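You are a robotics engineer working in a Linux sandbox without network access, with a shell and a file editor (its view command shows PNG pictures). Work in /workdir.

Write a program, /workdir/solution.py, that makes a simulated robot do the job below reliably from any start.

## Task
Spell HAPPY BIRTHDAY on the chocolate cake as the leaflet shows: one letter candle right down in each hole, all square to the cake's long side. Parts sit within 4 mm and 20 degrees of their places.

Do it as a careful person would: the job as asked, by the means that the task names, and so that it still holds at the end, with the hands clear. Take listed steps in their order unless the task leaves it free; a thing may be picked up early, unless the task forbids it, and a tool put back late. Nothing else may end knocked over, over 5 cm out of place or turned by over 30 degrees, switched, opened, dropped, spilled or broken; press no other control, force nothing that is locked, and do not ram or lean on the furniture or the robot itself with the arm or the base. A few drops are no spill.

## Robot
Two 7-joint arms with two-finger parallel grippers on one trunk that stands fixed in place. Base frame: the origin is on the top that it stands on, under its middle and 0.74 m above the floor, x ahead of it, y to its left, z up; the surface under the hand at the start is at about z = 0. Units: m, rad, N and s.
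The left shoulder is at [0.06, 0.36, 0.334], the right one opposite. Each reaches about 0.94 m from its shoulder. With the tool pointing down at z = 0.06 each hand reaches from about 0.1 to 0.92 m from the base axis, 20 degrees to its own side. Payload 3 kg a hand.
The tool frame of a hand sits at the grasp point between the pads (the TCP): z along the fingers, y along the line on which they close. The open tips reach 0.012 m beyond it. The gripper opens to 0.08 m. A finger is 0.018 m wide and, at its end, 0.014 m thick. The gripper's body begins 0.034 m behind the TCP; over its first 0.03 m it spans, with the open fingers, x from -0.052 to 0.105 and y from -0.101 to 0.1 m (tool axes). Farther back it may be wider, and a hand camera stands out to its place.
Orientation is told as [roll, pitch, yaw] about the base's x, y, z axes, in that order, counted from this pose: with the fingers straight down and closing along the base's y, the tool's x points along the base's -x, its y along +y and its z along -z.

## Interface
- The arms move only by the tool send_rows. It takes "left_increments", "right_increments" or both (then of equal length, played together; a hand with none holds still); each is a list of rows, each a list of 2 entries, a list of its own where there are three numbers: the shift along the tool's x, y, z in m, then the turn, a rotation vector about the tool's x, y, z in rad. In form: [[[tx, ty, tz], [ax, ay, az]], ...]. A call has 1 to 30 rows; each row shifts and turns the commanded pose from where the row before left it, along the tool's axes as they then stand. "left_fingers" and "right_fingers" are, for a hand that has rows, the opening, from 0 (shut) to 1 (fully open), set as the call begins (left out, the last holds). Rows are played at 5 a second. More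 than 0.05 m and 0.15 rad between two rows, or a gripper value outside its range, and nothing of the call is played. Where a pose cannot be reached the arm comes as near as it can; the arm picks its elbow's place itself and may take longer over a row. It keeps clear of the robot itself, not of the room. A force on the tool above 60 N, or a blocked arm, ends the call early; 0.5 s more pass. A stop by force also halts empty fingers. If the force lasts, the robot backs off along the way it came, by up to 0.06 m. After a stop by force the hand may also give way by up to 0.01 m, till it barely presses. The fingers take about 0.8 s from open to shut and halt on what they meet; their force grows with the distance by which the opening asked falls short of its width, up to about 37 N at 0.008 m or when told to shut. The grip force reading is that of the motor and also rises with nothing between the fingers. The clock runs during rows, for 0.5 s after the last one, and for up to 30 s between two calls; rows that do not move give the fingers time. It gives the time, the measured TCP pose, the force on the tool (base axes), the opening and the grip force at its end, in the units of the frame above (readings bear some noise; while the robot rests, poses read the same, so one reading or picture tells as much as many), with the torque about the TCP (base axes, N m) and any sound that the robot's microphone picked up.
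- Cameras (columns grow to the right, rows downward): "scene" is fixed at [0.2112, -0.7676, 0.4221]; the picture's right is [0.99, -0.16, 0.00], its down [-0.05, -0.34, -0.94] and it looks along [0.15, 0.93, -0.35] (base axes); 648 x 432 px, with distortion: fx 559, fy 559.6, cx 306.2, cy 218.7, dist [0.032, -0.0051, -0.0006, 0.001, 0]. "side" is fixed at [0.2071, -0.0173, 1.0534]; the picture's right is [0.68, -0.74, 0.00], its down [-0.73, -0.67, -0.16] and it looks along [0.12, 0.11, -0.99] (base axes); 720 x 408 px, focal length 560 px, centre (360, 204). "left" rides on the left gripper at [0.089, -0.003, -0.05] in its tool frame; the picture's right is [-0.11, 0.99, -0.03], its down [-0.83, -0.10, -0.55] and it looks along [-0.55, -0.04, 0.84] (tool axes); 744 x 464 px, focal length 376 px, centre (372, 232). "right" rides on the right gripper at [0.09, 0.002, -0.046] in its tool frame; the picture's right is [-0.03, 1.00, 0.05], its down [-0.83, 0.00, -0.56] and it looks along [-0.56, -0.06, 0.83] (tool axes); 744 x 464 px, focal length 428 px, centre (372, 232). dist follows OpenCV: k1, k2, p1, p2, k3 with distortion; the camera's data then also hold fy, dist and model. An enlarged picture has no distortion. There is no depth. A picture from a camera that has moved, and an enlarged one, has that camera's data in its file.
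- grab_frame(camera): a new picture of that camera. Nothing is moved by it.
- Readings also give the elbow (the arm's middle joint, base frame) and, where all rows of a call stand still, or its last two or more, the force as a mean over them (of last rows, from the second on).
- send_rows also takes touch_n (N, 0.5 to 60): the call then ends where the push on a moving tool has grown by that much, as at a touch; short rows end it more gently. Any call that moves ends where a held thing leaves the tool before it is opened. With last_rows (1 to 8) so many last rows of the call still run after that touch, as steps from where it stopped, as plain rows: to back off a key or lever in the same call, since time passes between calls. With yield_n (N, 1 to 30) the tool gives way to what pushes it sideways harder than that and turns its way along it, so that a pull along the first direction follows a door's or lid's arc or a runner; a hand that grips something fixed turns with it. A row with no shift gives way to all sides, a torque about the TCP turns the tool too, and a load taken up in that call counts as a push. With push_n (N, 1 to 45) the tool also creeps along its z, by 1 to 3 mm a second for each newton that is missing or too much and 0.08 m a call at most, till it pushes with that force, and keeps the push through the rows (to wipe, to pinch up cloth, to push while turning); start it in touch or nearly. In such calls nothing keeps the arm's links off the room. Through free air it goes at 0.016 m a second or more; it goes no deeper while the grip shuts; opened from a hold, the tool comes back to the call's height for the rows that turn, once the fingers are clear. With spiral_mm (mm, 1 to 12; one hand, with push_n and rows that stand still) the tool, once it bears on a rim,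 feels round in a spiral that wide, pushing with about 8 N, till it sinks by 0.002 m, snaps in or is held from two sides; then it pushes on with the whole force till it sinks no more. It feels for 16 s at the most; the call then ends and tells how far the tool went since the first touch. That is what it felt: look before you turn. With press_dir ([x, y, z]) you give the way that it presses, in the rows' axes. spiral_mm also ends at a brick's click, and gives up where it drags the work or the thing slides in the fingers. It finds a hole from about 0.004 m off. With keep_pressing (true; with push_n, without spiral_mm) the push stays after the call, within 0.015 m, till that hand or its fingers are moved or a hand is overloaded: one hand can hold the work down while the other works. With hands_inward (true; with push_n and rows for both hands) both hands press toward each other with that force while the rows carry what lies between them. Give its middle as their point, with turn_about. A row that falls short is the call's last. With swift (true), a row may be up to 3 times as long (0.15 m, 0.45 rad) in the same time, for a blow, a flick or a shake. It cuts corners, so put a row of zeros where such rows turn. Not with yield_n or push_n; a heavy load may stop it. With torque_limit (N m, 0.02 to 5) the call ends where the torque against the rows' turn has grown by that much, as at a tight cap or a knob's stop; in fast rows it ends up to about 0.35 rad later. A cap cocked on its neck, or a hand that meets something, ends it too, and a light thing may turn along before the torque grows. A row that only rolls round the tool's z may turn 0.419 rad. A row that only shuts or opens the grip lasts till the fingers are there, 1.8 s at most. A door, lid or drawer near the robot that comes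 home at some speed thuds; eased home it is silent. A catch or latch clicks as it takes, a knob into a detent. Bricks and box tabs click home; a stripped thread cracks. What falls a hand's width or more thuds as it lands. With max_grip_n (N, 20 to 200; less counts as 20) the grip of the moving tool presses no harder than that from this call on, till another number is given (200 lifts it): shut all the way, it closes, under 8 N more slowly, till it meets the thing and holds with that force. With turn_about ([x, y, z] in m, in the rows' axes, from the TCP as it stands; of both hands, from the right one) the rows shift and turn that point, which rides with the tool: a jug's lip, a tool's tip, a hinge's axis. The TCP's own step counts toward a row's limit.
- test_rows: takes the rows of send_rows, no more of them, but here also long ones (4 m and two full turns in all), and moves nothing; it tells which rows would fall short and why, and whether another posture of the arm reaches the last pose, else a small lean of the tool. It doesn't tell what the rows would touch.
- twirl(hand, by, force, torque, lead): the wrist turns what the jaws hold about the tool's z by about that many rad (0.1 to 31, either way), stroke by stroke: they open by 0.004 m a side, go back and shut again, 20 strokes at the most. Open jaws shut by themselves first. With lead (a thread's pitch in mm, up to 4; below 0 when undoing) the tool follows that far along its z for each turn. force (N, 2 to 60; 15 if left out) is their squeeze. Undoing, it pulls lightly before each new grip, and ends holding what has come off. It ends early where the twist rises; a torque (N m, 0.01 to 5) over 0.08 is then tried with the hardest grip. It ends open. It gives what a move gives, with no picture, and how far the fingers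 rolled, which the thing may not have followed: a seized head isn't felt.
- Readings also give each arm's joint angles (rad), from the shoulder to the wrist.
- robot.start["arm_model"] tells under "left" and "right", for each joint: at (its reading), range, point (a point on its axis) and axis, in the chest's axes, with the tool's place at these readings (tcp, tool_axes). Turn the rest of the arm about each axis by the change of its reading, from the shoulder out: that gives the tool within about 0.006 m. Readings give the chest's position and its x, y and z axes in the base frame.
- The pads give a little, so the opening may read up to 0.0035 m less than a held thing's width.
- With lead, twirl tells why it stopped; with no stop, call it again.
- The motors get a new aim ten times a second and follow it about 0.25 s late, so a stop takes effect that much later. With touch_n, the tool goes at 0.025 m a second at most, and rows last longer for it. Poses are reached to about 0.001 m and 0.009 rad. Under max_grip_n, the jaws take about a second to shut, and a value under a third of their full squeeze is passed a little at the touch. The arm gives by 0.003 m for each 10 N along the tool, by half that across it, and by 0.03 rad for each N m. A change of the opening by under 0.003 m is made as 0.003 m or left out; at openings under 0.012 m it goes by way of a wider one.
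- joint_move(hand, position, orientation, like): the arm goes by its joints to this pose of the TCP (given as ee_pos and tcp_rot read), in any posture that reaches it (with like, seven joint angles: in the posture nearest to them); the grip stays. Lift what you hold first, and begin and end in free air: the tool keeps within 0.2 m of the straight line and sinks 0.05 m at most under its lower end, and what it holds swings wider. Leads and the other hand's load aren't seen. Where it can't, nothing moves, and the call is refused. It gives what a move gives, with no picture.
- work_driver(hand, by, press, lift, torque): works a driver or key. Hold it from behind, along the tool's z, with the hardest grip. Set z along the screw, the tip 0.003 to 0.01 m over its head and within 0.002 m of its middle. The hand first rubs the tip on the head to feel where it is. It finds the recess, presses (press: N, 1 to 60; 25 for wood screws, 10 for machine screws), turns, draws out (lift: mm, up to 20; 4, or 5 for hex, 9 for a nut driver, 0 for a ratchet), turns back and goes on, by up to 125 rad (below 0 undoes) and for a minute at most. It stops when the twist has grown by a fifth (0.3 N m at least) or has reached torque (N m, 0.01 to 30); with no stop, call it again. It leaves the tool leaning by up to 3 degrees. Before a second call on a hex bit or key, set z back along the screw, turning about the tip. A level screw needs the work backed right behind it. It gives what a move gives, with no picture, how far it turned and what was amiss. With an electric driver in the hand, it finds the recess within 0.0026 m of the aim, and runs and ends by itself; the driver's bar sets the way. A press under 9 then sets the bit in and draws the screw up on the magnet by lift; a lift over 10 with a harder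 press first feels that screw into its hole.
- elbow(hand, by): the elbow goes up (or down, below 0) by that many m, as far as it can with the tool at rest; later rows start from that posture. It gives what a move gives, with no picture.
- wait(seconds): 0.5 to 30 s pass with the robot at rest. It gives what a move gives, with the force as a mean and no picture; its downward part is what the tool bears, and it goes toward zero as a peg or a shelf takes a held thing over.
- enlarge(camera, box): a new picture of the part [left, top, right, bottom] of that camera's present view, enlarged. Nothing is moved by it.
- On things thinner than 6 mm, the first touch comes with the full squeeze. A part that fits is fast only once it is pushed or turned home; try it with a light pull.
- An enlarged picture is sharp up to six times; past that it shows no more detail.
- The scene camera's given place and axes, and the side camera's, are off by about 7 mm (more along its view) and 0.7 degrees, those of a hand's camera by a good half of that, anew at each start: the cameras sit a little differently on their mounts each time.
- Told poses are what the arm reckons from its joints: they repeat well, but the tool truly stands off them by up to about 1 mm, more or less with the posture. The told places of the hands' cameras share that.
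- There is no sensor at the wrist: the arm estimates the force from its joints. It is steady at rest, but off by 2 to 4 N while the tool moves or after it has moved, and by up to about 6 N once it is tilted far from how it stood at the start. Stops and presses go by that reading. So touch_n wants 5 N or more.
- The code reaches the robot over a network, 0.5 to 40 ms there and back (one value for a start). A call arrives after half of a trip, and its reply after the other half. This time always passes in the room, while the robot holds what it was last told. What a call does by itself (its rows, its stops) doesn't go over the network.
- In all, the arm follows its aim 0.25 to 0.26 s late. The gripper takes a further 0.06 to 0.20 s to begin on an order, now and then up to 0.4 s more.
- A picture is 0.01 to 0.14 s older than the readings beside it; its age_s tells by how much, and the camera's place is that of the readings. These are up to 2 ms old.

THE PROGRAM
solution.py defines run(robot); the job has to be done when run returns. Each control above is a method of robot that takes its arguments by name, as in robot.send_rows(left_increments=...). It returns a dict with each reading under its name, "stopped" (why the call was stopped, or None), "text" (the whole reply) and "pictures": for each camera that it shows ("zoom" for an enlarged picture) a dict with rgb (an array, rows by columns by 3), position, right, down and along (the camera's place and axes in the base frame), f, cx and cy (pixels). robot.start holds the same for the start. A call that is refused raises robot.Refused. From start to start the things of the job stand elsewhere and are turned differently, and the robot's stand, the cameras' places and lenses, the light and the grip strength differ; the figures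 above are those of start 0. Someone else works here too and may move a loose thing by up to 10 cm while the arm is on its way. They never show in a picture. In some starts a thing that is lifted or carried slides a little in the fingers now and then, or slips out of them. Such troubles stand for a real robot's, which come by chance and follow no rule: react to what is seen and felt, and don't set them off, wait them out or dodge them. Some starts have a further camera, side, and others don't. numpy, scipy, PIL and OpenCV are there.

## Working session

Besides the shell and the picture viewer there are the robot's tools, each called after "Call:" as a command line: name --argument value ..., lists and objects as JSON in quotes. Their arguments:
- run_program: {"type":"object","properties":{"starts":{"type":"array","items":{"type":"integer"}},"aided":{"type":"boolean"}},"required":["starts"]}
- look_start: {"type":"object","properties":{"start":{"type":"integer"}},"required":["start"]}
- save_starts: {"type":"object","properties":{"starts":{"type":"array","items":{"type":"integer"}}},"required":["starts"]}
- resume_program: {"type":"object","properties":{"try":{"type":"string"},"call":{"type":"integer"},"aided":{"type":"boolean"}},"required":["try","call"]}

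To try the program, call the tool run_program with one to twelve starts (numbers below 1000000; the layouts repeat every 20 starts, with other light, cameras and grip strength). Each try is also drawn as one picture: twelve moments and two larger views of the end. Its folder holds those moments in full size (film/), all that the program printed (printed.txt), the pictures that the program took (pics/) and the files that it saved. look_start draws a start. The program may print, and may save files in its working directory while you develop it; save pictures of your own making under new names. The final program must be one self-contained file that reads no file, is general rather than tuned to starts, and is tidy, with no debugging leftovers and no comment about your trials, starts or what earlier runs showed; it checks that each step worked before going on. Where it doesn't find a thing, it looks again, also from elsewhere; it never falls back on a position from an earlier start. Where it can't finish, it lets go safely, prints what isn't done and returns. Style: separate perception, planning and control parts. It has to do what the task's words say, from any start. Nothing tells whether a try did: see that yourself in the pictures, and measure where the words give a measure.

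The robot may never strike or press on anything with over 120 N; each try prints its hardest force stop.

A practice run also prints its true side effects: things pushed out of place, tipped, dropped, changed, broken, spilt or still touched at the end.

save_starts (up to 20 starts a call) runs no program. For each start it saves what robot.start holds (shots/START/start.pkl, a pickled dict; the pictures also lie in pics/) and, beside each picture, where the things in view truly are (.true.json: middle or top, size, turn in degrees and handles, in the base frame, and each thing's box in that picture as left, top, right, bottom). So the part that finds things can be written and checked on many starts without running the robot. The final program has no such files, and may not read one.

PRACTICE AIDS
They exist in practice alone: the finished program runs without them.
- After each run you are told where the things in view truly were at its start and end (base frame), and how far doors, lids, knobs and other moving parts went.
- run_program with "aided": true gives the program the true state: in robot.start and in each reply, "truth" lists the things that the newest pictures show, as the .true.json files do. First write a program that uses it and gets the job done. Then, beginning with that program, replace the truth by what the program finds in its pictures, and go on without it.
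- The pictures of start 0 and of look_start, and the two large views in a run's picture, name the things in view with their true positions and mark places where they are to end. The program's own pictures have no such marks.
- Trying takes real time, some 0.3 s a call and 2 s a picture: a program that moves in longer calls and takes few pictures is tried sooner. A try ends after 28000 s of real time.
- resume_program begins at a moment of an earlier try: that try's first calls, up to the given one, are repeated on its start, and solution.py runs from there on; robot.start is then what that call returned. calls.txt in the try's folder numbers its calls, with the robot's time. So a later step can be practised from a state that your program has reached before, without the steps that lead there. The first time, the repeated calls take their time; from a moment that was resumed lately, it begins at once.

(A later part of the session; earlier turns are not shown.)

View /workdir/runs/002_start7/pics/000_side.png

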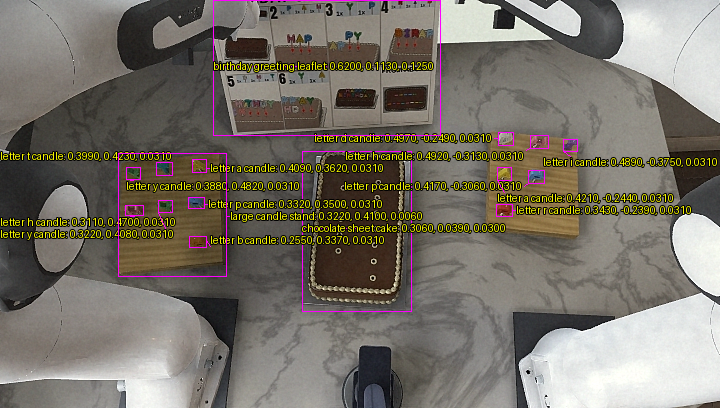

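View /workdir/tmp/scenes1.png

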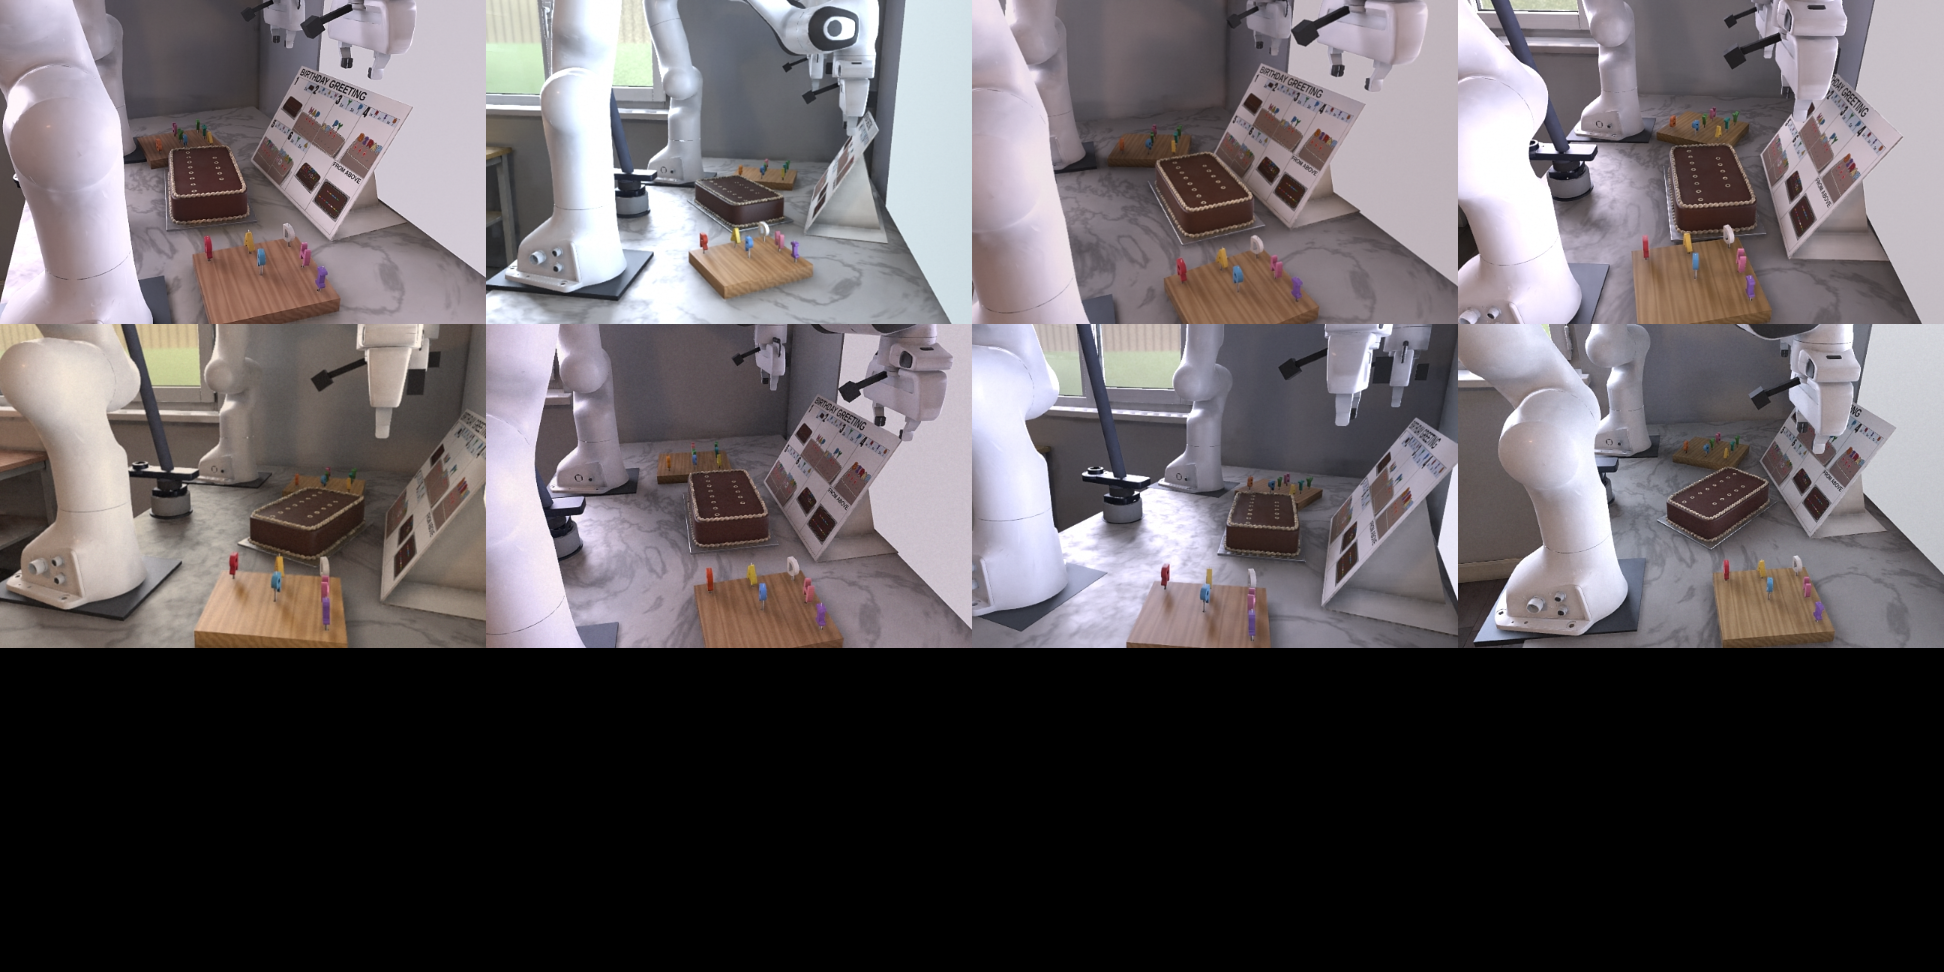

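```bash
cd /workdir && cat > tmp/base.py <<'E'
import numpy as np, pickle, json, time
from scipy.spatial.transform import Rotation as Rot
R0=np.diag([-1.,1.,-1.])
def rot_of(rpy): return Rot.from_euler('xyz',rpy).as_matrix()@R0
class Bot:
    def __init__(s,robot):
        s.r=robot; s.last=robot.start
    def pose(s,h): return np.array(s.last[h+'_ee_pos']),rot_of(s.last[h+'_tcp_rot'])
    def move(s,h,p,R,fingers=None,step=0.04,**kw):
        p0,Ra=s.pose(h); p=np.array(p,float)
        rv=Rot.from_matrix(Ra.T@R).as_rotvec()
        n=max(1,int(np.ceil(max(np.linalg.norm(p-p0)/step,np.linalg.norm(rv)/0.13))))
        rows=[]
        for i in range(n):
            Ri=Ra@Rot.from_rotvec(rv*i/n).as_matrix()
            rows.append([(Ri.T@(p-p0)/n).tolist(),(rv/n).tolist()])
        for k in range(0,n,30):
            a={h+'_increments':rows[k:k+30]}
            if fingers is not None: a[h+'_fingers']=fingers
            s.last=s.r.send_rows(**a,**kw)
        q,Rq=s.pose(h)
        print(h,'err',np.round((q-p)*1000,2),np.round(Rot.from_matrix(R.T@Rq).as_rotvec(),4),s.last['stopped'],list(s.last['pictures']),s.last['t'],s.last[h+'_ft_force'],s.last[h+'_width'])
        return s.last
E
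cat tmp/base.py > solution.py; cat >> solution.py <<'E'
def run(robot):
    b=Bot(robot)
    print(json.dumps(robot.start.get('truth'))[:1500])
    r=b.move('left',[0.42,0.12,0.30],rot_of([0,-0.25,0]))
    print(r['text']); print(r.keys())
    r=robot.grab_frame(camera='left'); print(r['text'],r.keys())
    r=robot.enlarge(camera='left',box=[0,0,372,464]); print(r['text'],{k:(v if k!='rgb' else v.shape) for k,v in r['pictures']['zoom'].items()})
    r=robot.enlarge(camera='left',box=[0,0,744,464]); print(r['text'],{k:(v if k!='rgb' else v.shape) for k,v in r['pictures']['zoom'].items()})
    r=robot.enlarge(camera='left',box=[0,100,372,332]); print(r['text'],{k:(v if k!='rgb' else v.shape) for k,v in r['pictures']['zoom'].items()})
    r=b.move('left',[0.33,0.07,0.25],rot_of([0,0,0]))
    robot.grab_frame(camera='left')
    r=robot.enlarge(camera='left',box=[312,172,432,292]); print(r['text'],{k:(v if k!='rgb' else v.shape) for k,v in r['pictures']['zoom'].items()})
    r=b.move('left',[0.30,0.35,0.18],rot_of([0,0,0]))
    robot.grab_frame(camera='left')
    r=b.move('left',[0.26,0.29,0.11],rot_of([0,-0.2,0]))
    robot.grab_frame(camera='left')
    r=robot.enlarge(camera='left',box=[272,72,472,272])
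    r=b.move('right',[0.29,-0.24,0.18],rot_of([0,0,0]))
    robot.grab_frame(camera='right')
    r=b.move('right',[0.33,-0.27,0.18],rot_of([0,0,1.57]))
    robot.grab_frame(camera='right')
    print(r['text'])
    print(robot.test_rows(right_increments=[[[0,0,0],[0,0,3.0]],[[0,0,0],[0,0,1.0]]]))
E
```

```text
(no output)
```

Call:
run_program --starts '[0]' --aided true

```text
start 0: the program ran to its end; ended at 13 s after 18 calls; force stops 0; side effects: none; picture: runs/003_start0/film.png
truly, at the start (base frame, m): chocolate sheet cake middle [0.383, 0.068, 0.037], turned -81.0 degrees; letter h candle middle [0.397, -0.239, 0.038], turned -90.0 degrees; letter a candle middle [0.412, 0.288, 0.038], turned -88.0 degrees; letter p candle middle [0.323, -0.245, 0.038], turned -94.0 degrees; letter p candle middle [0.337, 0.288, 0.038], turned -89.0 degrees; letter y candle middle [0.412, 0.407, 0.038], turned -102.0 degrees; letter b candle middle [0.26, 0.288, 0.038], turned -85.0 degrees; letter i candle middle [0.405, -0.297, 0.038], turned -70.0 degrees; letter r candle middle [0.24, -0.193, 0.038], turned -87.0 degrees; letter t candle middle [0.413, 0.348, 0.038], turned -95.0 degrees; letter h candle middle [0.336, 0.407, 0.038], turned -92.0 degrees; letter d candle middle [0.39, -0.176, 0.038], turned -73.0 degrees; letter a candle middle [0.315, -0.185, 0.038], turned -64.0 degrees; letter y candle middle [0.337, 0.346, 0.038], turned -81.0 degrees; large candle stand middle [0.337, 0.348, 0.013], turned -90.0 degrees; birthday greeting leaflet middle [0.609, 0.072, 0.133], turned -84.0 degrees
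truly, at the end (base frame, m): chocolate sheet cake middle [0.383, 0.068, 0.037], turned -81.0 degrees; letter h candle middle [0.397, -0.239, 0.038], turned -90.0 degrees; letter a candle middle [0.412, 0.288, 0.038], turned -88.0 degrees; letter p candle middle [0.323, -0.245, 0.038], turned -94.0 degrees; letter p candle middle [0.337, 0.288, 0.038], turned -89.0 degrees; letter y candle middle [0.412, 0.407, 0.038], turned -102.0 degrees; letter b candle middle [0.26, 0.288, 0.038], turned -85.0 degrees; letter i candle middle [0.405, -0.297, 0.038], turned -70.0 degrees; letter r candle middle [0.24, -0.193, 0.038], turned -87.0 degrees; letter t candle middle [0.413, 0.348, 0.038], turned -95.0 degrees; letter h candle middle [0.336, 0.407, 0.038], turned -92.0 degrees; letter d candle middle [0.39, -0.176, 0.038], turned -73.0 degrees; letter a candle middle [0.315, -0.185, 0.038], turned -64.0 degrees; letter y candle middle [0.337, 0.346, 0.038], turned -81.0 degrees; small candle stand middle [0.322, -0.246, 0.013], turned -84.0 degrees; large candle stand middle [0.337, 0.348, 0.013], turned -90.0 degrees
, 1.0, 0.0], [0.0, 0.0, 1.0]]
{'stopped': None, 'text': 'every row is in reach', 'every row is in reach': '', 'truth': [{'name': 'chocolate sheet cake', 'centre': [0.383, 0.068, 0.037], 'size': [0.3, 0.192, 0.074], 'yaw': -81.0, 'tilt': 0, 'foot_top_z': [0.0, 0.074]}, {'name': 'letter h candle', 'centre': [0.397, -0.239, 0.038], 'size': [0.025, 0.009, 0.063], 'yaw': -90.0, 'tilt': 3, 'foot_top_z': [0.005, 0.07]}, {'name': 'letter a candle', 'centre': [0.412, 0.288, 0.038], 'size': [0.026, 0.009, 0.063], 'yaw': -88.0, 'tilt': 3, 'foot_top_z': [0.005, 0.07]}, {'name': 'letter p candle', 'centre': [0.323, -0.245, 0.038], 'size': [0.025, 0.009, 0.063], 'yaw':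 -94.0, 'tilt': 3, 'foot_top_z': [0.005, 0.07]}, {'name': 'letter p candle', 'centre': [0.337, 0.288, 0.038], 'size': [0.025, 0.009, 0.063], 'yaw': -89.0, 'tilt': 3, 'foot_top_z': [0.005, 0.07]}, {'name': 'letter y candle', 'centre': [0.412, 0.407, 0.038], 'size': [0.025, 0.009, 0.063], 'yaw': -102.0, 'tilt': 3, 'foot_top_z': [0.005, 0.07]}, {'name': 'letter b candle', 'centre': [0.26, 0.288, 0.038], 'size': [0.025, 0.009, 0.063], 'yaw': -85.0, 'tilt': 3, 'foot_top_z': [0.005, 0.07]}, {'name': 'letter i candle', 'centre': [0.405, -0.297, 0.038], 'size': [0.017, 0.009, 0.063], 'yaw': -70.0, 'tilt': 2, 'foot_top_z': [0.006, 0.07]}, {'name': 'letter r candle', 'centre': [0.24, -0.193, 0.038], 'size': [0.025, 0.009, 0.063], 'yaw': -87.0, 'tilt': 3, 'foot_top_z': [0.005, 0.07]}, {'name': 'letter t candle', 'centre': [0.413, 0.348, 0.038], 'size': [0.025, 0.009, 0.063], 'yaw': -95.0, 'tilt': 3, 'foot_top_z': [0.005, 0.07]}, {'name': 'letter h candle', 'centre': [0.336, 0.407, 0.038], 'size': [0.025, 0.009, 0.063], 'yaw': -92.0, 'tilt': 3, 'foot_top_z': [0.005, 0.07]}, {'name': 'letter d candle', 'centre': [0.39, -0.176, 0.038], 'size': [0.025, 0.009, 0.063], 'yaw': -73.0, 'tilt': 3, 'foot_top_z': [0.005, 0.07]}, {'name': 'letter a candle', 'centre': [0.315, -0.185, 0.038], 'size': [0.026, 0.009, 0.063], 'yaw': -64.0, 'tilt': 3, 'foot_top_z': [0.005, 0.07]}, {'name': 'letter y candle', 'centre': [0.337, 0.346, 0.038], 'size': [0.025, 0.009, 0.063], 'yaw': -81.0, 'tilt': 3, 'foot_top_z': [0.005, 0.07]}, {'name': 'small candle stand', 'centre': [0.322, -0.246, 0.013], 'size': [0.172, 0.203, 0.026], 'yaw': -84.0, 'tilt': 0, 'foot_top_z': [0.0, 0.026]}, {'name': 'large candle stand', 'centre': [0.337, 0.348, 0.013], 'size': [0.192, 0.223, 0.026], 'yaw': -90.0, 'tilt': 0, 'foot_top_z':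 [0.0, 0.026]}], 'pictures': {}}
```

```bash
cd /workdir/runs/003_start0 && ls . pics && cut -c1-420 printed.txt | grep -v "^{'stopped" ; cut -c1-150 calls.txt
```

```text
.:
calls.txt
film
film.png
pics
printed.txt
solution.py

pics:
000_left.json
000_left.png
000_right.json
000_right.png
000_scene.json
000_scene.png
000_side.json
000_side.png
002_left.json
002_left.png
003_zoom.json
003_zoom.png
004_zoom.json
004_zoom.png
005_zoom.json
005_zoom.png
007_left.json
007_left.png
008_zoom.json
008_zoom.png
011_left.json
011_left.png
013_left.json
013_left.png
014_zoom.json
014_zoom.png
016_right.json
016_right.png
019_right.json
019_right.png
[{"name": "chocolate sheet cake", "centre": [0.383, 0.068, 0.037], "size": [0.3, 0.192, 0.074], "yaw": -81.0, "tilt": 0, "foot_top_z": [0.0, 0.074]}, {"name": "letter h candle", "centre": [0.397, -0.239, 0.038], "size": [0.025, 0.009, 0.063], "yaw": -90.0, "tilt": 3, "foot_top_z": [0.005, 0.07]}, {"name": "letter a candle", "centre": [0.412, 0.288, 0.038], "size": [0.026, 0.009, 0.063], "yaw": -88.0, "tilt": 3, "foot
left err [ 0.1 -0.2  0. ] [-0.0025 -0.001  -0.0019] None [] 1.7 [0.1, 1.4, 1.8] 0.0799
t: 1.7
left_ee_pos: [0.4201, 0.1198, 0.3]
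left_tcp_rot: [0.002, -0.251, 0.002]
left_ft_force: [0.1, 1.4, 1.8]
left_wrist_torque: [-0.17, 0.08, -0.18]
left_width: 0.0799
left_grip_force: 0.1
left_joint angles: [0.236, -0.435, 0.394, 2.641, 0.026, 0.7, 0.597]
left_elbow: [-0.0092, 0.344, 0.6532]
right_ee_pos: [0.5754, -0.0951, 0.371]
right_tcp_rot: [0.0, 0.0, 0.001]
right_ft_force: [-0.1, 0.2, 0.1]
right_wrist_torque: [-0.01, -0.02, 0.0]
right_width: 0.0799
right_grip_force: 0.0
right_joint angles: [0.386, 0.07, 0.093, 1.881, -0.007, 1.192, 0.478]
right_elbow: [0.1529, -0.3139, 0.644]
left joints allow a turn about the tool's z of: [5.061, -2.094]
chest position: [0.0002, 0.0, 0.3341]
chest axes: [[1.0, 0.0, 0.0], [0.0, 1.0, 0.0], [0.0, 0.0, 1.0]]
dict_keys(['stopped', 'text', 't', 'left_ee_pos', 'left_tcp_rot', 'left_ft_force', 'left_wrist_torque', 'left_width', 'left_grip_force', 'left_joint angles', 'left_elbow', 'right_ee_pos', 'right_tcp_rot', 'right_ft_force', 'right_wrist_torque', 'right_width', 'right_grip_force', 'right_joint angles', 'right_elbow', "left joints allow a turn about the tool's z of", 'chest position', 'chest axes', 'truth', 'pictures'])
taken dict_keys(['stopped', 'text', 'taken', 'truth', 'pictures'])
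1.00 times; it has an f, cx and cy of its own {'position': array([0.3211, 0.1163, 0.3264]), 'right': array([0.0965, 0.9938, 0.0552]), 'down': array([ 0.6698, -0.1059,  0.7348]), 'along': array([ 0.7362, -0.0339, -0.676 ]), 'f': 375.8, 'cx': 372.0, 'cy': 232.0, 'age_s': 0.084, 'rgb': (464, 744, 3)}
1.00 times; it has an f, cx and cy of its own {'position': array([0.3211, 0.1163, 0.3265]), 'right': array([0.0965, 0.9938, 0.0551]), 'down': array([ 0.6699, -0.1058,  0.7348]), 'along': array([ 0.7362, -0.0339, -0.676 ]), 'f': 375.8, 'cx': 372.0, 'cy': 232.0, 'age_s': 0.094, 'rgb': (464, 744, 3)}
2.00 times; it has an f, cx and cy of its own {'position': array([0.3211, 0.1163, 0.3265]), 'right': array([0.0966, 0.9938, 0.0551]), 'down': array([ 0.6699, -0.1058,  0.7348]), 'along': array([ 0.7362, -0.034 , -0.676 ]), 'f': 751.7, 'cx': 744.0, 'cy': 264.0, 'age_s': 0.071, 'rgb': (464, 744, 3)}
left err [-0.4  0.   0.2] [0.002 0.002 0.002] None [] 3.0 [0.5, 1.3, 1.0] 0.0799
3.87 times; it has an f, cx and cy of its own {'position': array([0.2406, 0.067 , 0.3005]), 'right': array([0.1103, 0.9936, 0.0263]), 'down': array([ 0.8318, -0.1068,  0.5446]), 'along': array([ 0.5439, -0.0381, -0.8382]), 'f': 1453.2, 'cx': 372.0, 'cy': 232.0, 'age_s': 0.099, 'rgb': (464, 744, 3)}
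left err [  6.2 -46.4  11.8] [0.    0.    0.002] None [] 5.5 [-0.4, 0.5, 0.4] 0.0799
left err [46.  13.1 82.1] [0.0022 0.202  0.0018] None [] 6.3 [-0.4, 0.5, 0.4] 0.0799
right err [ 0.  -0.6 -0.6] [ 0.002 -0.004 -0.002] None [] 10.2 [-0.1, 0.0, 2.3] 0.0799
right err [0.2 0.  0. ] [-0.009 -0.002 -0.003] None [] 13.3 [-1.5, 0.2, 1.0] 0.0799
t: 13.3
left_ee_pos: [0.3062, 0.3033, 0.1921]
left_tcp_rot: [-0.002, 0.002, -0.002]
left_ft_force: [-0.4, -0.2, -0.1]
left_wrist_torque: [0.15, 0.07, -0.12]
left_width: 0.0799
left_grip_force: 0.1
left_joint angles: [-0.717, -1.503, 1.23, 3.03, 1.225, 1.543, -0.614]
left_elbow: [-0.1251, 0.0948, 0.3831]
right_ee_pos: [0.3302, -0.27, 0.18]
right_tcp_rot: [0.009, -0.002, 1.573]
right_ft_force: [-1.5, 0.2, 1.0]
right_wrist_torque: [-0.09, -0.16, 0.02]
right_width: 0.0799
right_grip_force: 0.0
right_joint angles: [-0.569, -0.986, 1.133, 2.972, 1.04, 1.073, -1.965]
right_elbow: [-0.105, -0.1661, 0.538]
right joints allow a turn about the tool's z of: [3.142, -1.92]
chest position: [0.0002, 0.0, 0.3341]
chest axes: [[1.0, 0.0, 0.0], [0.0, 1.0, 0.0], [0.0, 0.0, 1.0]]
1 1.7 s send_rows
2 1.7 s grab_frame
3 1.7 s enlarge
4 1.7 s enlarge
5 1.8 s enlarge
6 3.0 s send_rows
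7 3.0 s grab_frame
8 3.0 s enlarge
9 5.5 s send_rows
10 5.5 s grab_frame
11 6.3 s send_rows
12 6.3 s grab_frame
13 6.3 s enlarge
14 10.2 s send_rows
15 10.2 s grab_frame
16 13.3 s send_rows
17 13.3 s grab_frame
18 13.3 s test_rows
```

```bash
cd /workdir && cat > tmp/mont.py <<'E'
import cv2,numpy as np,sys
# mont.py out cols [scale] files...
out=sys.argv[1]; cols=int(sys.argv[2]); sc=float(sys.argv[3])
ims=[]
for f in sys.argv[4:]:
    rot=f.endswith(':r'); f=f[:-2] if rot else f
    im=cv2.imread(f)
    if rot: im=im[::-1,::-1].copy()
    im=cv2.resize(im,(int(744*sc),int(464*sc)),interpolation=cv2.INTER_AREA)
    cv2.putText(im,f.split('/')[-1][:-4],(3,12),0,0.45,(0,255,255),1)
    ims.append(im)
while len(ims)%cols: ims.append(ims[0]*0)
cv2.imwrite(out,np.vstack([np.hstack(ims[r:r+cols]) for r in range(0,len(ims),cols)]))
E
P=runs/003_start0/pics; python3 tmp/mont.py tmp/m.png 2 1 $P/002_left.png:r $P/005_zoom.png:r $P/007_left.png $P/008_zoom.png $P/016_right.png $P/019_right.png
```

```text
(no output)
```

View /workdir/tmp/m.png

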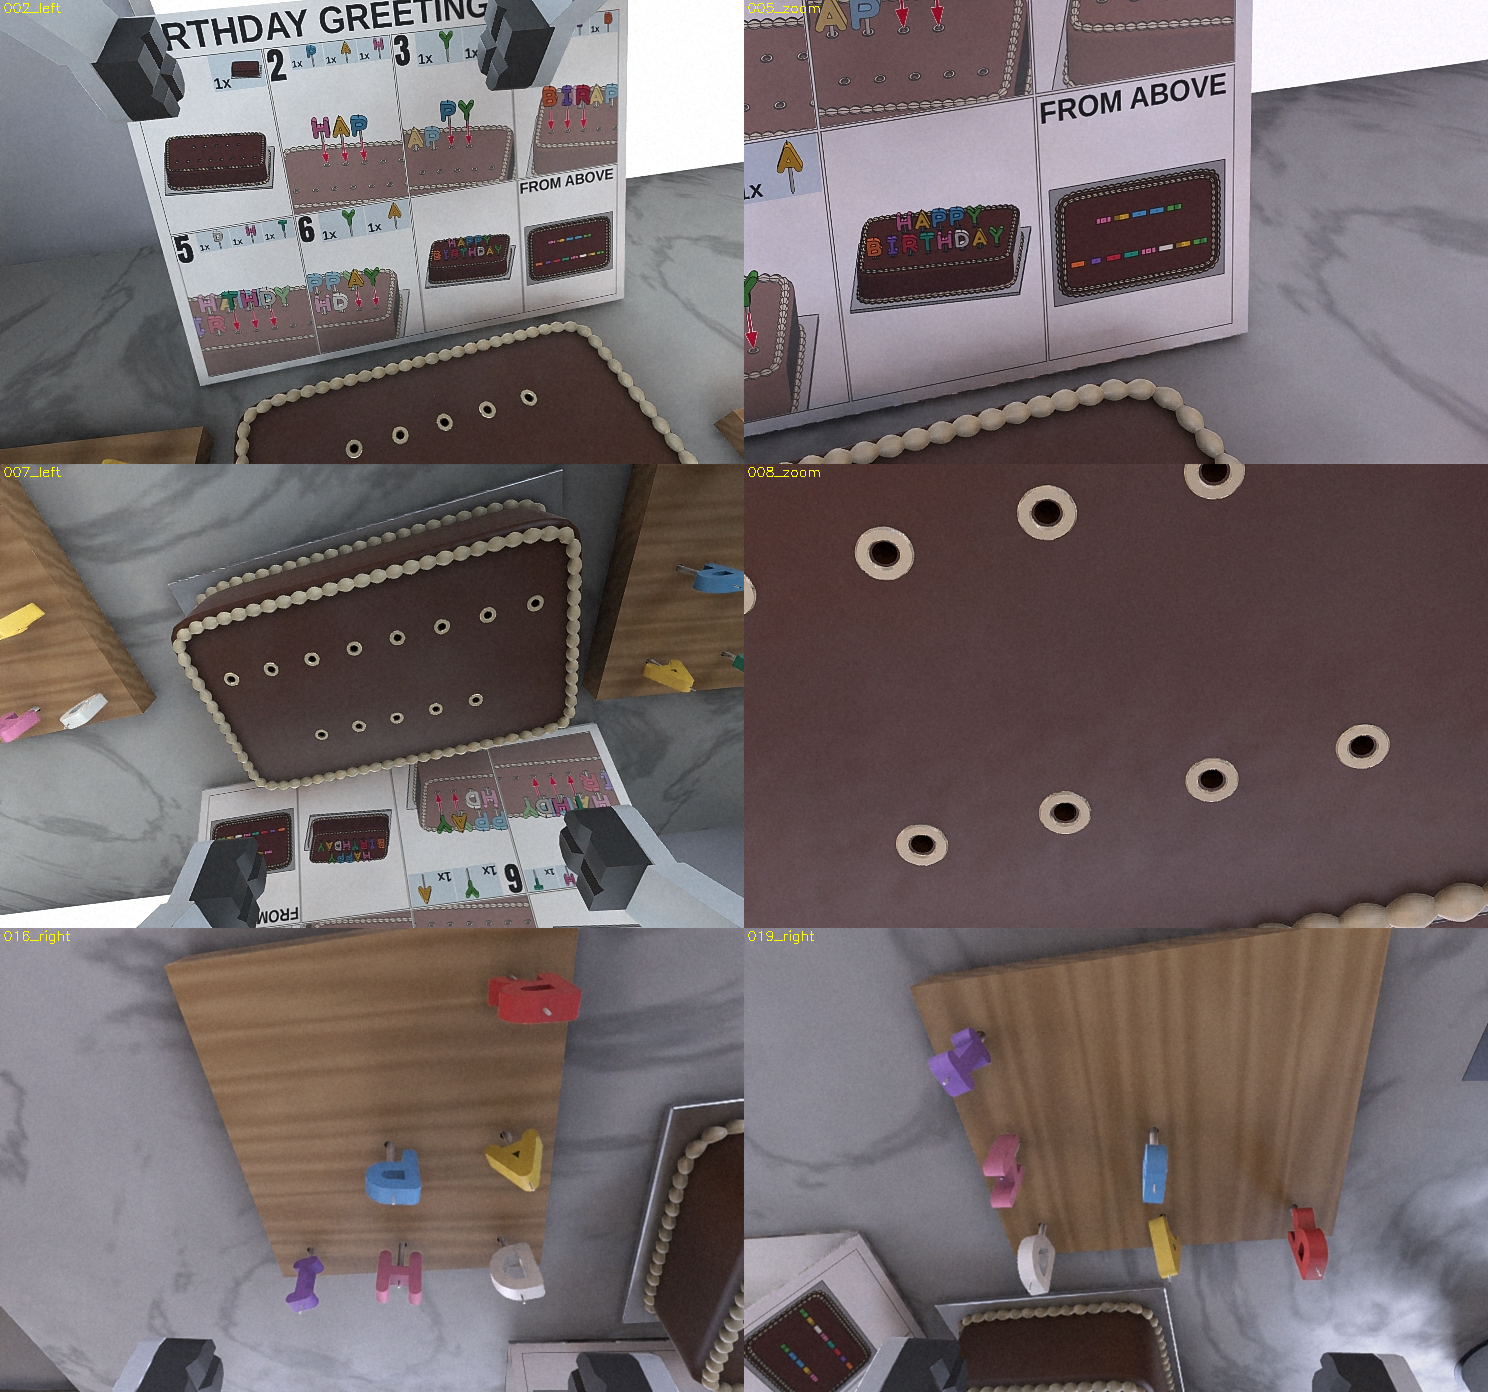

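```bash
cd /workdir && cat >> tmp/base.py <<'E'
    def zoom(s,cam,P,k=6):
        p=s.r.grab_frame(camera=cam)['pictures'][cam] if cam not in getattr(s,'mount',{}) else None
        d=np.array(P)-p['position']; z=d@p['along']
        u=p['cx']+p['f']*(d@p['right'])/z; v=p['cy']+p['f']*(d@p['down'])/z
        H,W=p['rgb'].shape[:2]; w,h=W/k,H/k
        u=np.clip(u,w/2,W-w/2); v=np.clip(v,h/2,H-h/2)
        r=s.r.enlarge(camera=cam,box=[u-w/2,v-h/2,u+w/2,v+h/2]); print(r['text'],[u-w/2,v-h/2,u+w/2,v+h/2],{k:r['pictures']['zoom'][k] for k in('f','cx','cy')})
        return r
E
cat tmp/base.py > solution.py; cat >> solution.py <<'E'
def run(robot):
    b=Bot(robot)
    R=rot_of([0,0,np.pi/2])
    b.move('right',[0.45,-0.239,0.33],R,fingers=0.4)
    b.move('right',[0.397,-0.239,0.11],R)
    b.zoom('right',[0.397,-0.239,0.045],3)
    b.move('right',[0.397,-0.239,0.057],R,step=0.02)
    b.zoom('right',[0.397,-0.239,0.04],2)
    r=robot.send_rows(right_increments=[[[0,0,0],[0,0,0]]],right_fingers=0,max_grip_n=20); b.last=r; print(r['text'])
    b.zoom('right',[0.397,-0.239,0.04],2)
    b.zoom('scene',[0.397,-0.239,0.05],5)
    b.move('right',[0.397,-0.239,0.10],R,step=0.02)
    b.zoom('right',[0.397,-0.239,0.06],3)
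    b.zoom('scene',[0.397,-0.239,0.07],5)
    b.move('right',[0.397,-0.15,0.20],R,step=0.03)
    b.move('right',[0.397,-0.15,0.20],rot_of([0,0,0]))
    b.move('left',[0.397,0.15,0.25],rot_of([0,-0.6,-np.pi/2]))
    b.zoom('left',[0.397,-0.15,0.19],4)
    b.zoom('left',[0.397,-0.15,0.17],6)
    b.zoom('left',[0.397,-0.15,0.25],1.5)
E
```

```text
(no output)
```

Call:
run_program --starts '[0]'

```text
start 0: the program ran to its end; ended at 17 s after 26 calls; force stops 0; side effects: candle h1 is still touched; picture: runs/004_start0/film.png
truly, at the start (base frame, m): chocolate sheet cake middle [0.383, 0.068, 0.037], turned -81.0 degrees; letter h candle middle [0.397, -0.239, 0.038], turned -90.0 degrees; letter a candle middle [0.412, 0.288, 0.038], turned -88.0 degrees; letter p candle middle [0.323, -0.245, 0.038], turned -94.0 degrees; letter p candle middle [0.337, 0.288, 0.038], turned -89.0 degrees; letter y candle middle [0.412, 0.407, 0.038], turned -102.0 degrees; letter b candle middle [0.26, 0.288, 0.038], turned -85.0 degrees; letter i candle middle [0.405, -0.297, 0.038], turned -70.0 degrees; letter r candle middle [0.24, -0.193, 0.038], turned -87.0 degrees; letter t candle middle [0.413, 0.348, 0.038], turned -95.0 degrees; letter h candle middle [0.336, 0.407, 0.038], turned -92.0 degrees; letter d candle middle [0.39, -0.176, 0.038], turned -73.0 degrees; letter a candle middle [0.315, -0.185, 0.038], turned -64.0 degrees; letter y candle middle [0.337, 0.346, 0.038], turned -81.0 degrees; large candle stand middle [0.337, 0.348, 0.013], turned -90.0 degrees; birthday greeting leaflet middle [0.609, 0.072, 0.133], turned -84.0 degrees
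truly, at the end (base frame, m): chocolate sheet cake middle [0.383, 0.068, 0.037], turned -81.0 degrees; letter h candle middle [0.398, -0.15, 0.179], turned -180.0 degrees; letter a candle middle [0.412, 0.288, 0.038], turned -88.0 degrees; letter p candle middle [0.323, -0.245, 0.038], turned -94.0 degrees; letter p candle middle [0.337, 0.288, 0.038], turned -89.0 degrees; letter y candle middle [0.412, 0.407, 0.038], turned -102.0 degrees; letter b candle middle [0.26, 0.288, 0.038], turned -85.0 degrees; letter i candle middle [0.404, -0.297, 0.038], turned -70.0 degrees; letter r candle middle [0.24, -0.193, 0.038], turned -87.0 degrees; letter t candle middle [0.413, 0.348, 0.038], turned -95.0 degrees; letter h candle middle [0.336, 0.407, 0.038], turned -92.0 degrees; letter d candle middle [0.39, -0.176, 0.038], turned -73.0 degrees; letter a candle middle [0.314, -0.185, 0.038], turned -64.0 degrees; letter y candle middle [0.337, 0.346, 0.038], turned -81.0 degrees; small candle stand middle [0.322, -0.246, 0.013], turned -84.0 degrees; birthday greeting leaflet middle [0.609, 0.072, 0.133], turned -84.0 degrees
62, 0.11]
left_wrist_torque: [0.01, -0.03, -0.02]
left_width: 0.0799
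left_grip_force: 0.1
left_joint angles: [0.105, -0.337, 0.061, 2.505, 0.024, 0.974, 0.15]
left_elbow: [0.0329, 0.3579, 0.6602]
right_ee_pos: [0.3972, -0.2386, 0.0577]
right_tcp_rot: [0.002, 0.002, 1.576]
right_ft_force: [-2.3, 0.4, 0.8]
right_mean force: [-2.14, 0.3, 0.91]
right_wrist_torque: [-0.19, -0.28, 0.0]
right_width: 0.0092
right_grip_force: 24.9
right_joint angles: [0.421, 0.162, -0.059, 2.831, 0.061, 0.15, -1.274]
right_elbow: [0.183, -0.31, 0.632]
right joints allow a turn about the tool's z of: [4.189, -3.316]
chest position: [0.0002, 0.0, 0.3341]
chest axes: [[1.0, 0.0, 0.0], [0.0, 1.0, 0.0], [0.0, 0.0, 1.0]]
2.00 times; it has an f, cx and cy of its own [np.float64(203.69420093445422), np.float64(232.0), np.float64(575.6942009344542), np.float64(464.0)] {'f': 857.1, 'cx': 336.6, 'cy': 0.0}
5.02 times; it has an f, cx and cy of its own [np.float64(328.8682858408393), np.float64(312.2219368015956), np.float64(458.4682858408393), np.float64(398.62193680159555)] {'f': 2804.5, 'cx': -113.2, 'cy': -465.1}
right err [-0.6 -0.3 -0.3] [-0.002   0.002   0.0048] None [] 9.1 [-0.5, 0.4, 0.1] 0.0092
3.00 times; it has an f, cx and cy of its own [np.float64(263.7419990353746), np.float64(250.5424099707106), np.float64(511.7419990353746), np.float64(405.2090766373772)] {'f': 1285.3, 'cx': 324.9, 'cy': -55.5}
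5.02 times; it has an f, cx and cy of its own [np.float64(329.81742787923025), np.float64(297.29430347730016), np.float64(459.4174278792303), np.float64(383.69430347730014)] {'f': 2804.5, 'cx': -117.8, 'cy': -390.8}
right err [ 0.4 -0.1  1.3] [-0.002   0.002   0.0048] None [] 10.7 [-0.2, -0.2, 0.6] 0.0092
right err [ 0.3  0.2 -0.7] [-0.    -0.005 -0.007] None [] 13.8 [-1.1, -0.6, -0.4] 0.0092
left err [0.3 0.1 0. ] [0.0029 0.001  0.0043] None [] 16.9 [0.4, 2.2, -0.8] 0.0799
4.00 times; it has an f, cx and cy of its own [np.float64(307.86050758360113), np.float64(275.3403693008893), np.float64(493.86050758360113), np.float64(391.3403693008893)] {'f': 1503.3, 'cx': 256.4, 'cy': -173.2}
6.00 times; it has an f, cx and cy of its own [np.float64(336.5998575337799), np.float64(275.3968088163287), np.float64(460.5998575337799), np.float64(352.7301421496621)] {'f': 2255.0, 'cx': 212.4, 'cy': -260.3}
1.50 times; it has an f, cx and cy of its own [np.float64(159.4521736500281), np.float64(154.6666666666667), np.float64(655.452173650028), np.float64(464.0)] {'f': 563.7, 'cx': 318.8, 'cy': 116.0}
```

```bash
cd /workdir && python3 tmp/mont.py tmp/m.png 3 0.85 runs/004_start0/pics/*zoom.png
```

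```text
(no output)
```

View /workdir/tmp/m.png

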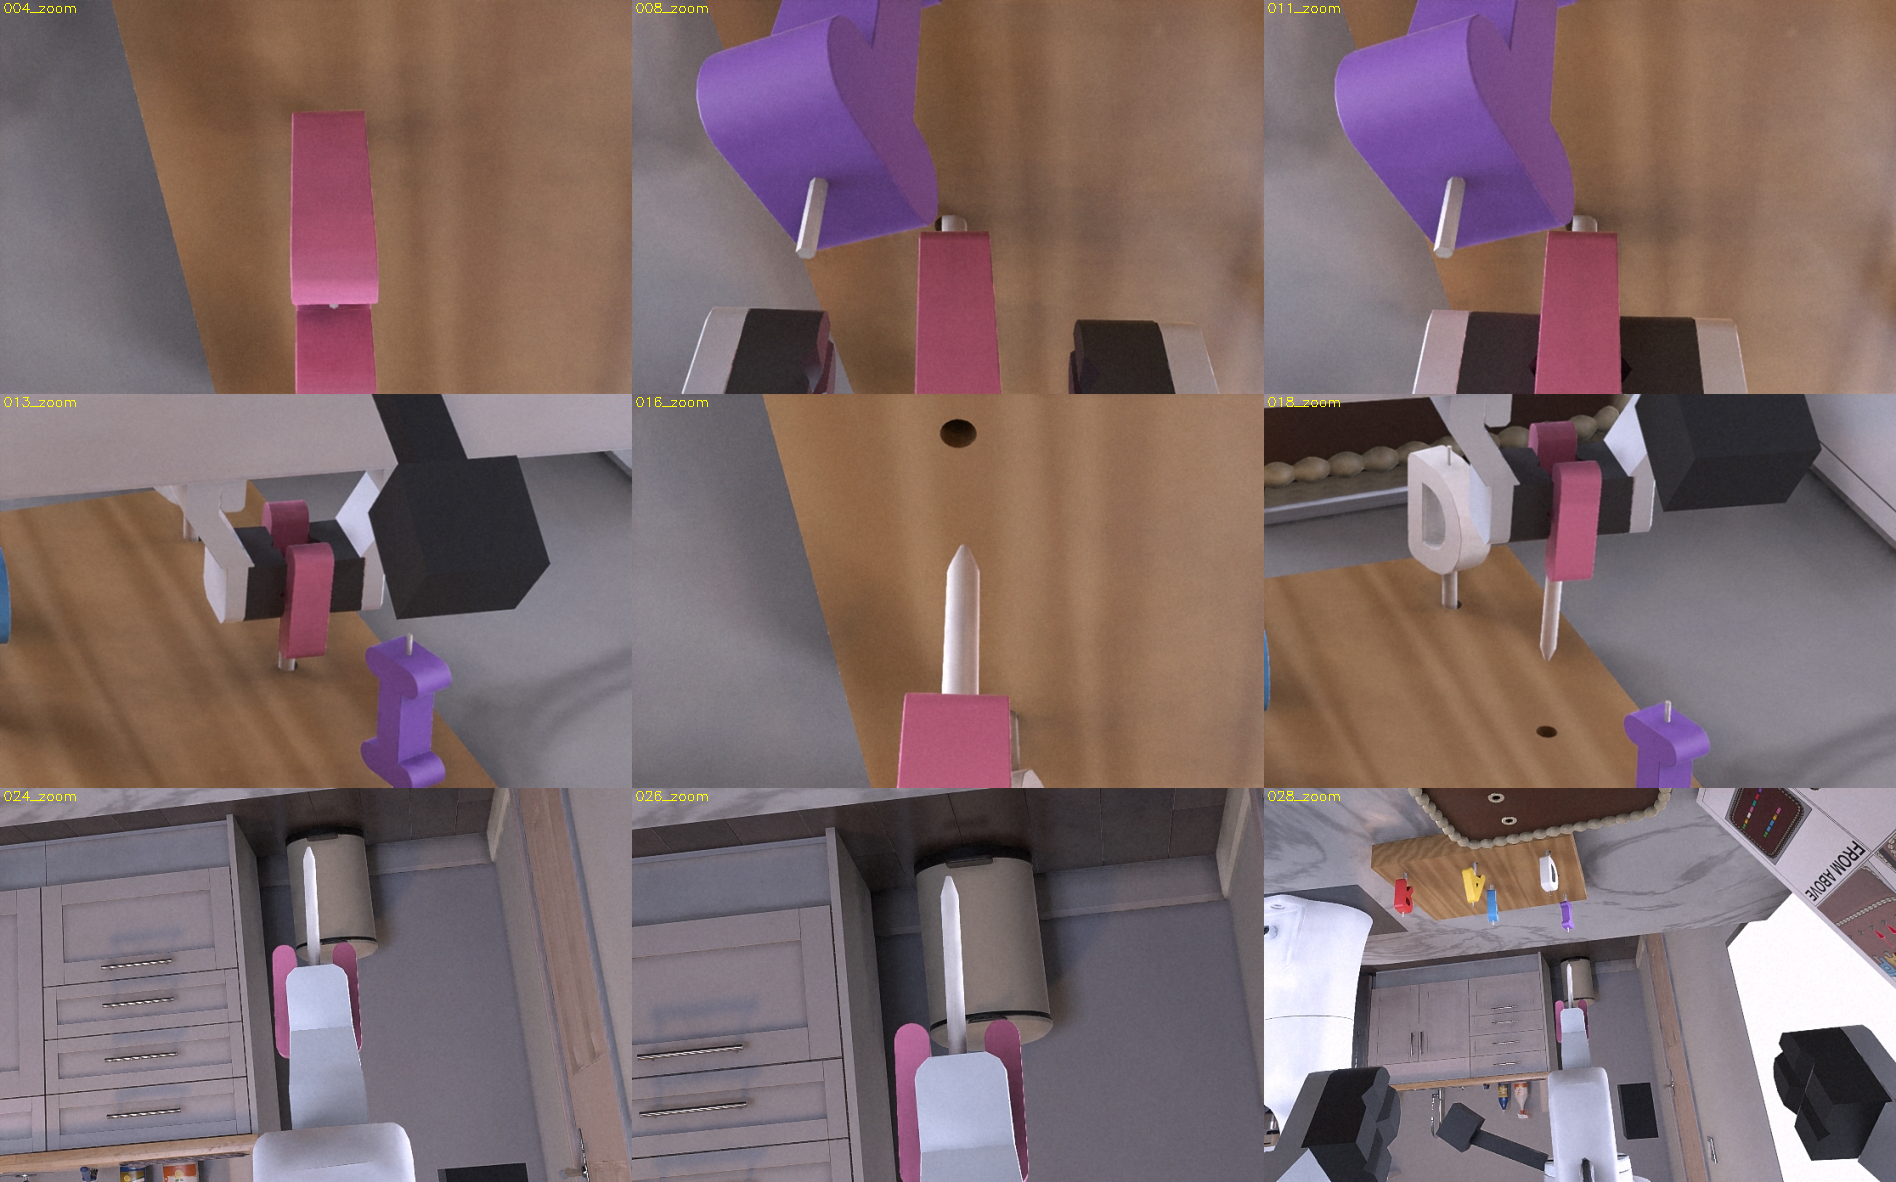

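```bash
cd /workdir && cat > tmp/kin0.py <<'E'
import numpy as np, pickle, json, glob
from scipy.spatial.transform import Rotation as Rot
R0=np.diag([-1.,1.,-1.])
def things(i):
    th={}
    for f in glob.glob(f'/workdir/shots/{i}/pics/*.true.json'):
        for t in json.load(open(f))['things']: th[(t['name'],tuple(t['centre']))]=t
    return list(th.values())
def start(i): return pickle.load(open(f'/workdir/shots/{i}/start.pkl','rb'))
class Kin:
    def __init__(s,m,chest):
        s.at=np.array(m['at']); s.lo,s.hi=np.array(m['range']).T
        s.pt=np.array(m['point'])+chest; s.ax=np.array(m['axis']); s.ax/=np.linalg.norm(s.ax,axis=1)[:,None]
        s.tcp=np.array(m['tcp'])+chest; s.Rt=Rot.from_matrix(np.array(m['tool_axes']).T).as_matrix()
        s.K=np.array([np.cross(np.eye(3),a) for a in s.ax])
    def fk(s,q):
        q=np.atleast_2d(q); d=q-s.at; n=len(q)
        R=np.tile(np.eye(3),(n,1,1)); t=np.zeros((n,3)); P=[];A=[]
        for j in range(7):
            p=R@s.pt[j]+t; P.append(p); A.append(R@s.ax[j])
            R=R@(np.eye(3)+np.sin(d[:,j,None,None])*s.K[j]+(1-np.cos(d[:,j,None,None]))*(s.K[j]@s.K[j]))
            t=p-R@s.pt[j]
        return R@s.tcp+t,R@s.Rt,np.stack(P,1),np.stack(A,1)
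    def ik(s,p,R,q,it=60,m=0.03):
        q=np.array(q,float)
        for _ in range(it):
            x,Rx,P,A=s.fk(q)
            e=np.c_[p-x,0.3*Rot.from_matrix(R@Rx.transpose(0,2,1)).as_rotvec()]
            J=np.concatenate([np.cross(A,x[:,None]-P),0.3*A],2).transpose(0,2,1)
            for k in range(2):
                dq=(J.transpose(0,2,1)@np.linalg.solve(J@J.transpose(0,2,1)+1e-4*np.eye(6),e[...,None]))[...,0]
                J=J*~(((q<=s.lo+m)&(dq<0))|((q>=s.hi-m)&(dq>0)))[:,None,:]
            dq*=np.minimum(1,0.4/np.abs(dq).max(1,keepdims=True).clip(1e-9))
            q=np.clip(q+dq,s.lo+m,s.hi-m)
        return q,np.linalg.norm(e,axis=1)<3e-4
if __name__=='__main__':
    for i in range(20):
        out=[]
        for t in things(i):
            if 'letter' in t['name']:
                c=np.array(t['centre']); sh=np.array([0.06,0.36*np.sign(c[1])])
                d=c[:2]-sh; r=np.linalg.norm(d)
                if r<0.26: out.append(f"{t['name'][7]} r={r:.3f} az={np.degrees(np.arctan2(d[1],d[0])):.0f} yaw={t['yaw']+90:.0f}")
        print(i,' | '.join(out))
    s=start(0)
    for h in('left','right'):
        k=Kin(s['arm_model'][h],np.array(s['chest position']))
        x,R,P,A=k.fk(np.zeros(7)); print(np.round(P,3),np.round(A,2),x,np.round(R,2))
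    print(k.fk([-0.569, -0.986, 1.133, 2.972, 1.04, 1.073, -1.965])[0],[0.3302, -0.27, 0.18])
E
python3 tmp/kin0.py
```

```text
0 b r=0.213 az=-20 yaw=5 | r r=0.246 az=43 yaw=3
1 p r=0.241 az=7 yaw=-9 | r r=0.185 az=29 yaw=-2 | a r=0.256 az=21 yaw=9
2 p r=0.208 az=6 yaw=-11 | p r=0.254 az=-20 yaw=-7 | b r=0.186 az=-29 yaw=7 | r r=0.155 az=32 yaw=-4 | h r=0.234 az=8 yaw=0 | a r=0.221 az=21 yaw=7 | y r=0.239 az=-7 yaw=11
3 p r=0.255 az=15 yaw=-35 | b r=0.222 az=-12 yaw=-3 | r r=0.255 az=37 yaw=-28
4 r r=0.220 az=6 yaw=15
5 b r=0.202 az=-22 yaw=4 | r r=0.214 az=11 yaw=33 | h r=0.260 az=7 yaw=-3
6 r r=0.224 az=-5 yaw=0
7 b r=0.196 az=-7 yaw=14
8 p r=0.218 az=0 yaw=-21 | b r=0.232 az=-23 yaw=-15 | r r=0.172 az=24 yaw=-14 | a r=0.233 az=14 yaw=-3
9 p r=0.203 az=-21 yaw=-16 | r r=0.116 az=-1 yaw=-9 | a r=0.193 az=-3 yaw=2
10 p r=0.255 az=-32 yaw=-20 | b r=0.186 az=-41 yaw=-6 | r r=0.259 az=23 yaw=-5 | h r=0.240 az=-5 yaw=-13 | y r=0.241 az=-19 yaw=-2
11 b r=0.227 az=-21 yaw=30 | h r=0.233 az=13 yaw=24 | y r=0.254 az=0 yaw=34
12 p r=0.259 az=8 yaw=-9 | p r=0.235 az=-25 yaw=0 | b r=0.176 az=-40 yaw=14 | r r=0.203 az=29 yaw=0 | h r=0.195 az=5 yaw=7 | y r=0.208 az=-12 yaw=18
13 b r=0.202 az=-6 yaw=-4 | r r=0.227 az=20 yaw=34
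14 b r=0.188 az=-22 yaw=-16 | r r=0.227 az=19 yaw=6
15 p r=0.257 az=-20 yaw=-34 | b r=0.178 az=-18 yaw=-20 | r r=0.194 az=29 yaw=11
16 r r=0.229 az=7 yaw=5
17 b r=0.196 az=-2 yaw=4
18 p r=0.255 az=-14 yaw=-21 | b r=0.186 az=-15 yaw=-7 | r r=0.253 az=14 yaw=16 | y r=0.259 az=-3 yaw=-3
19 b r=0.227 az=-32 yaw=-21
[[[ 0.06   0.36   0.334]
  [ 0.06   0.36   0.334]
  [ 0.06   0.36   0.65 ]
  [ 0.143  0.36   0.65 ]
  [ 0.06   0.36   1.034]
  [ 0.06   0.36   1.034]
  [-0.028  0.36   1.141]]] [[[ 0.  0. -1.]
  [-0.  1.  0.]
  [-0.  0. -1.]
  [-0.  1. -0.]
  [ 0. -0. -1.]
  [-0.  1.  0.]
  [ 0.  0. -1.]]] [[-0.0277988   0.35997041  1.24106884]] [[[ 1.  0. -0.]
  [-0.  1. -0.]
  [ 0.  0.  1.]]]
[[[ 0.06  -0.36   0.334]
  [ 0.06  -0.36   0.334]
  [ 0.06  -0.36   0.65 ]
  [ 0.143 -0.36   0.65 ]
  [ 0.06  -0.36   1.034]
  [ 0.06  -0.36   1.034]
  [-0.028 -0.36   1.141]]] [[[ 0.  0.  1.]
  [ 0.  1.  0.]
  [ 0. -0.  1.]
  [ 0.  1.  0.]
  [ 0. -0.  1.]
  [ 0.  1.  0.]
  [-0. -0.  1.]]] [[-0.02767434 -0.36004337  1.24114784]] [[[ 1.  0. -0.]
  [-0.  1. -0.]
  [ 0.  0.  1.]]]
[[ 0.3304923  -0.26957835  0.18040391]] [0.3302, -0.27, 0.18]
```

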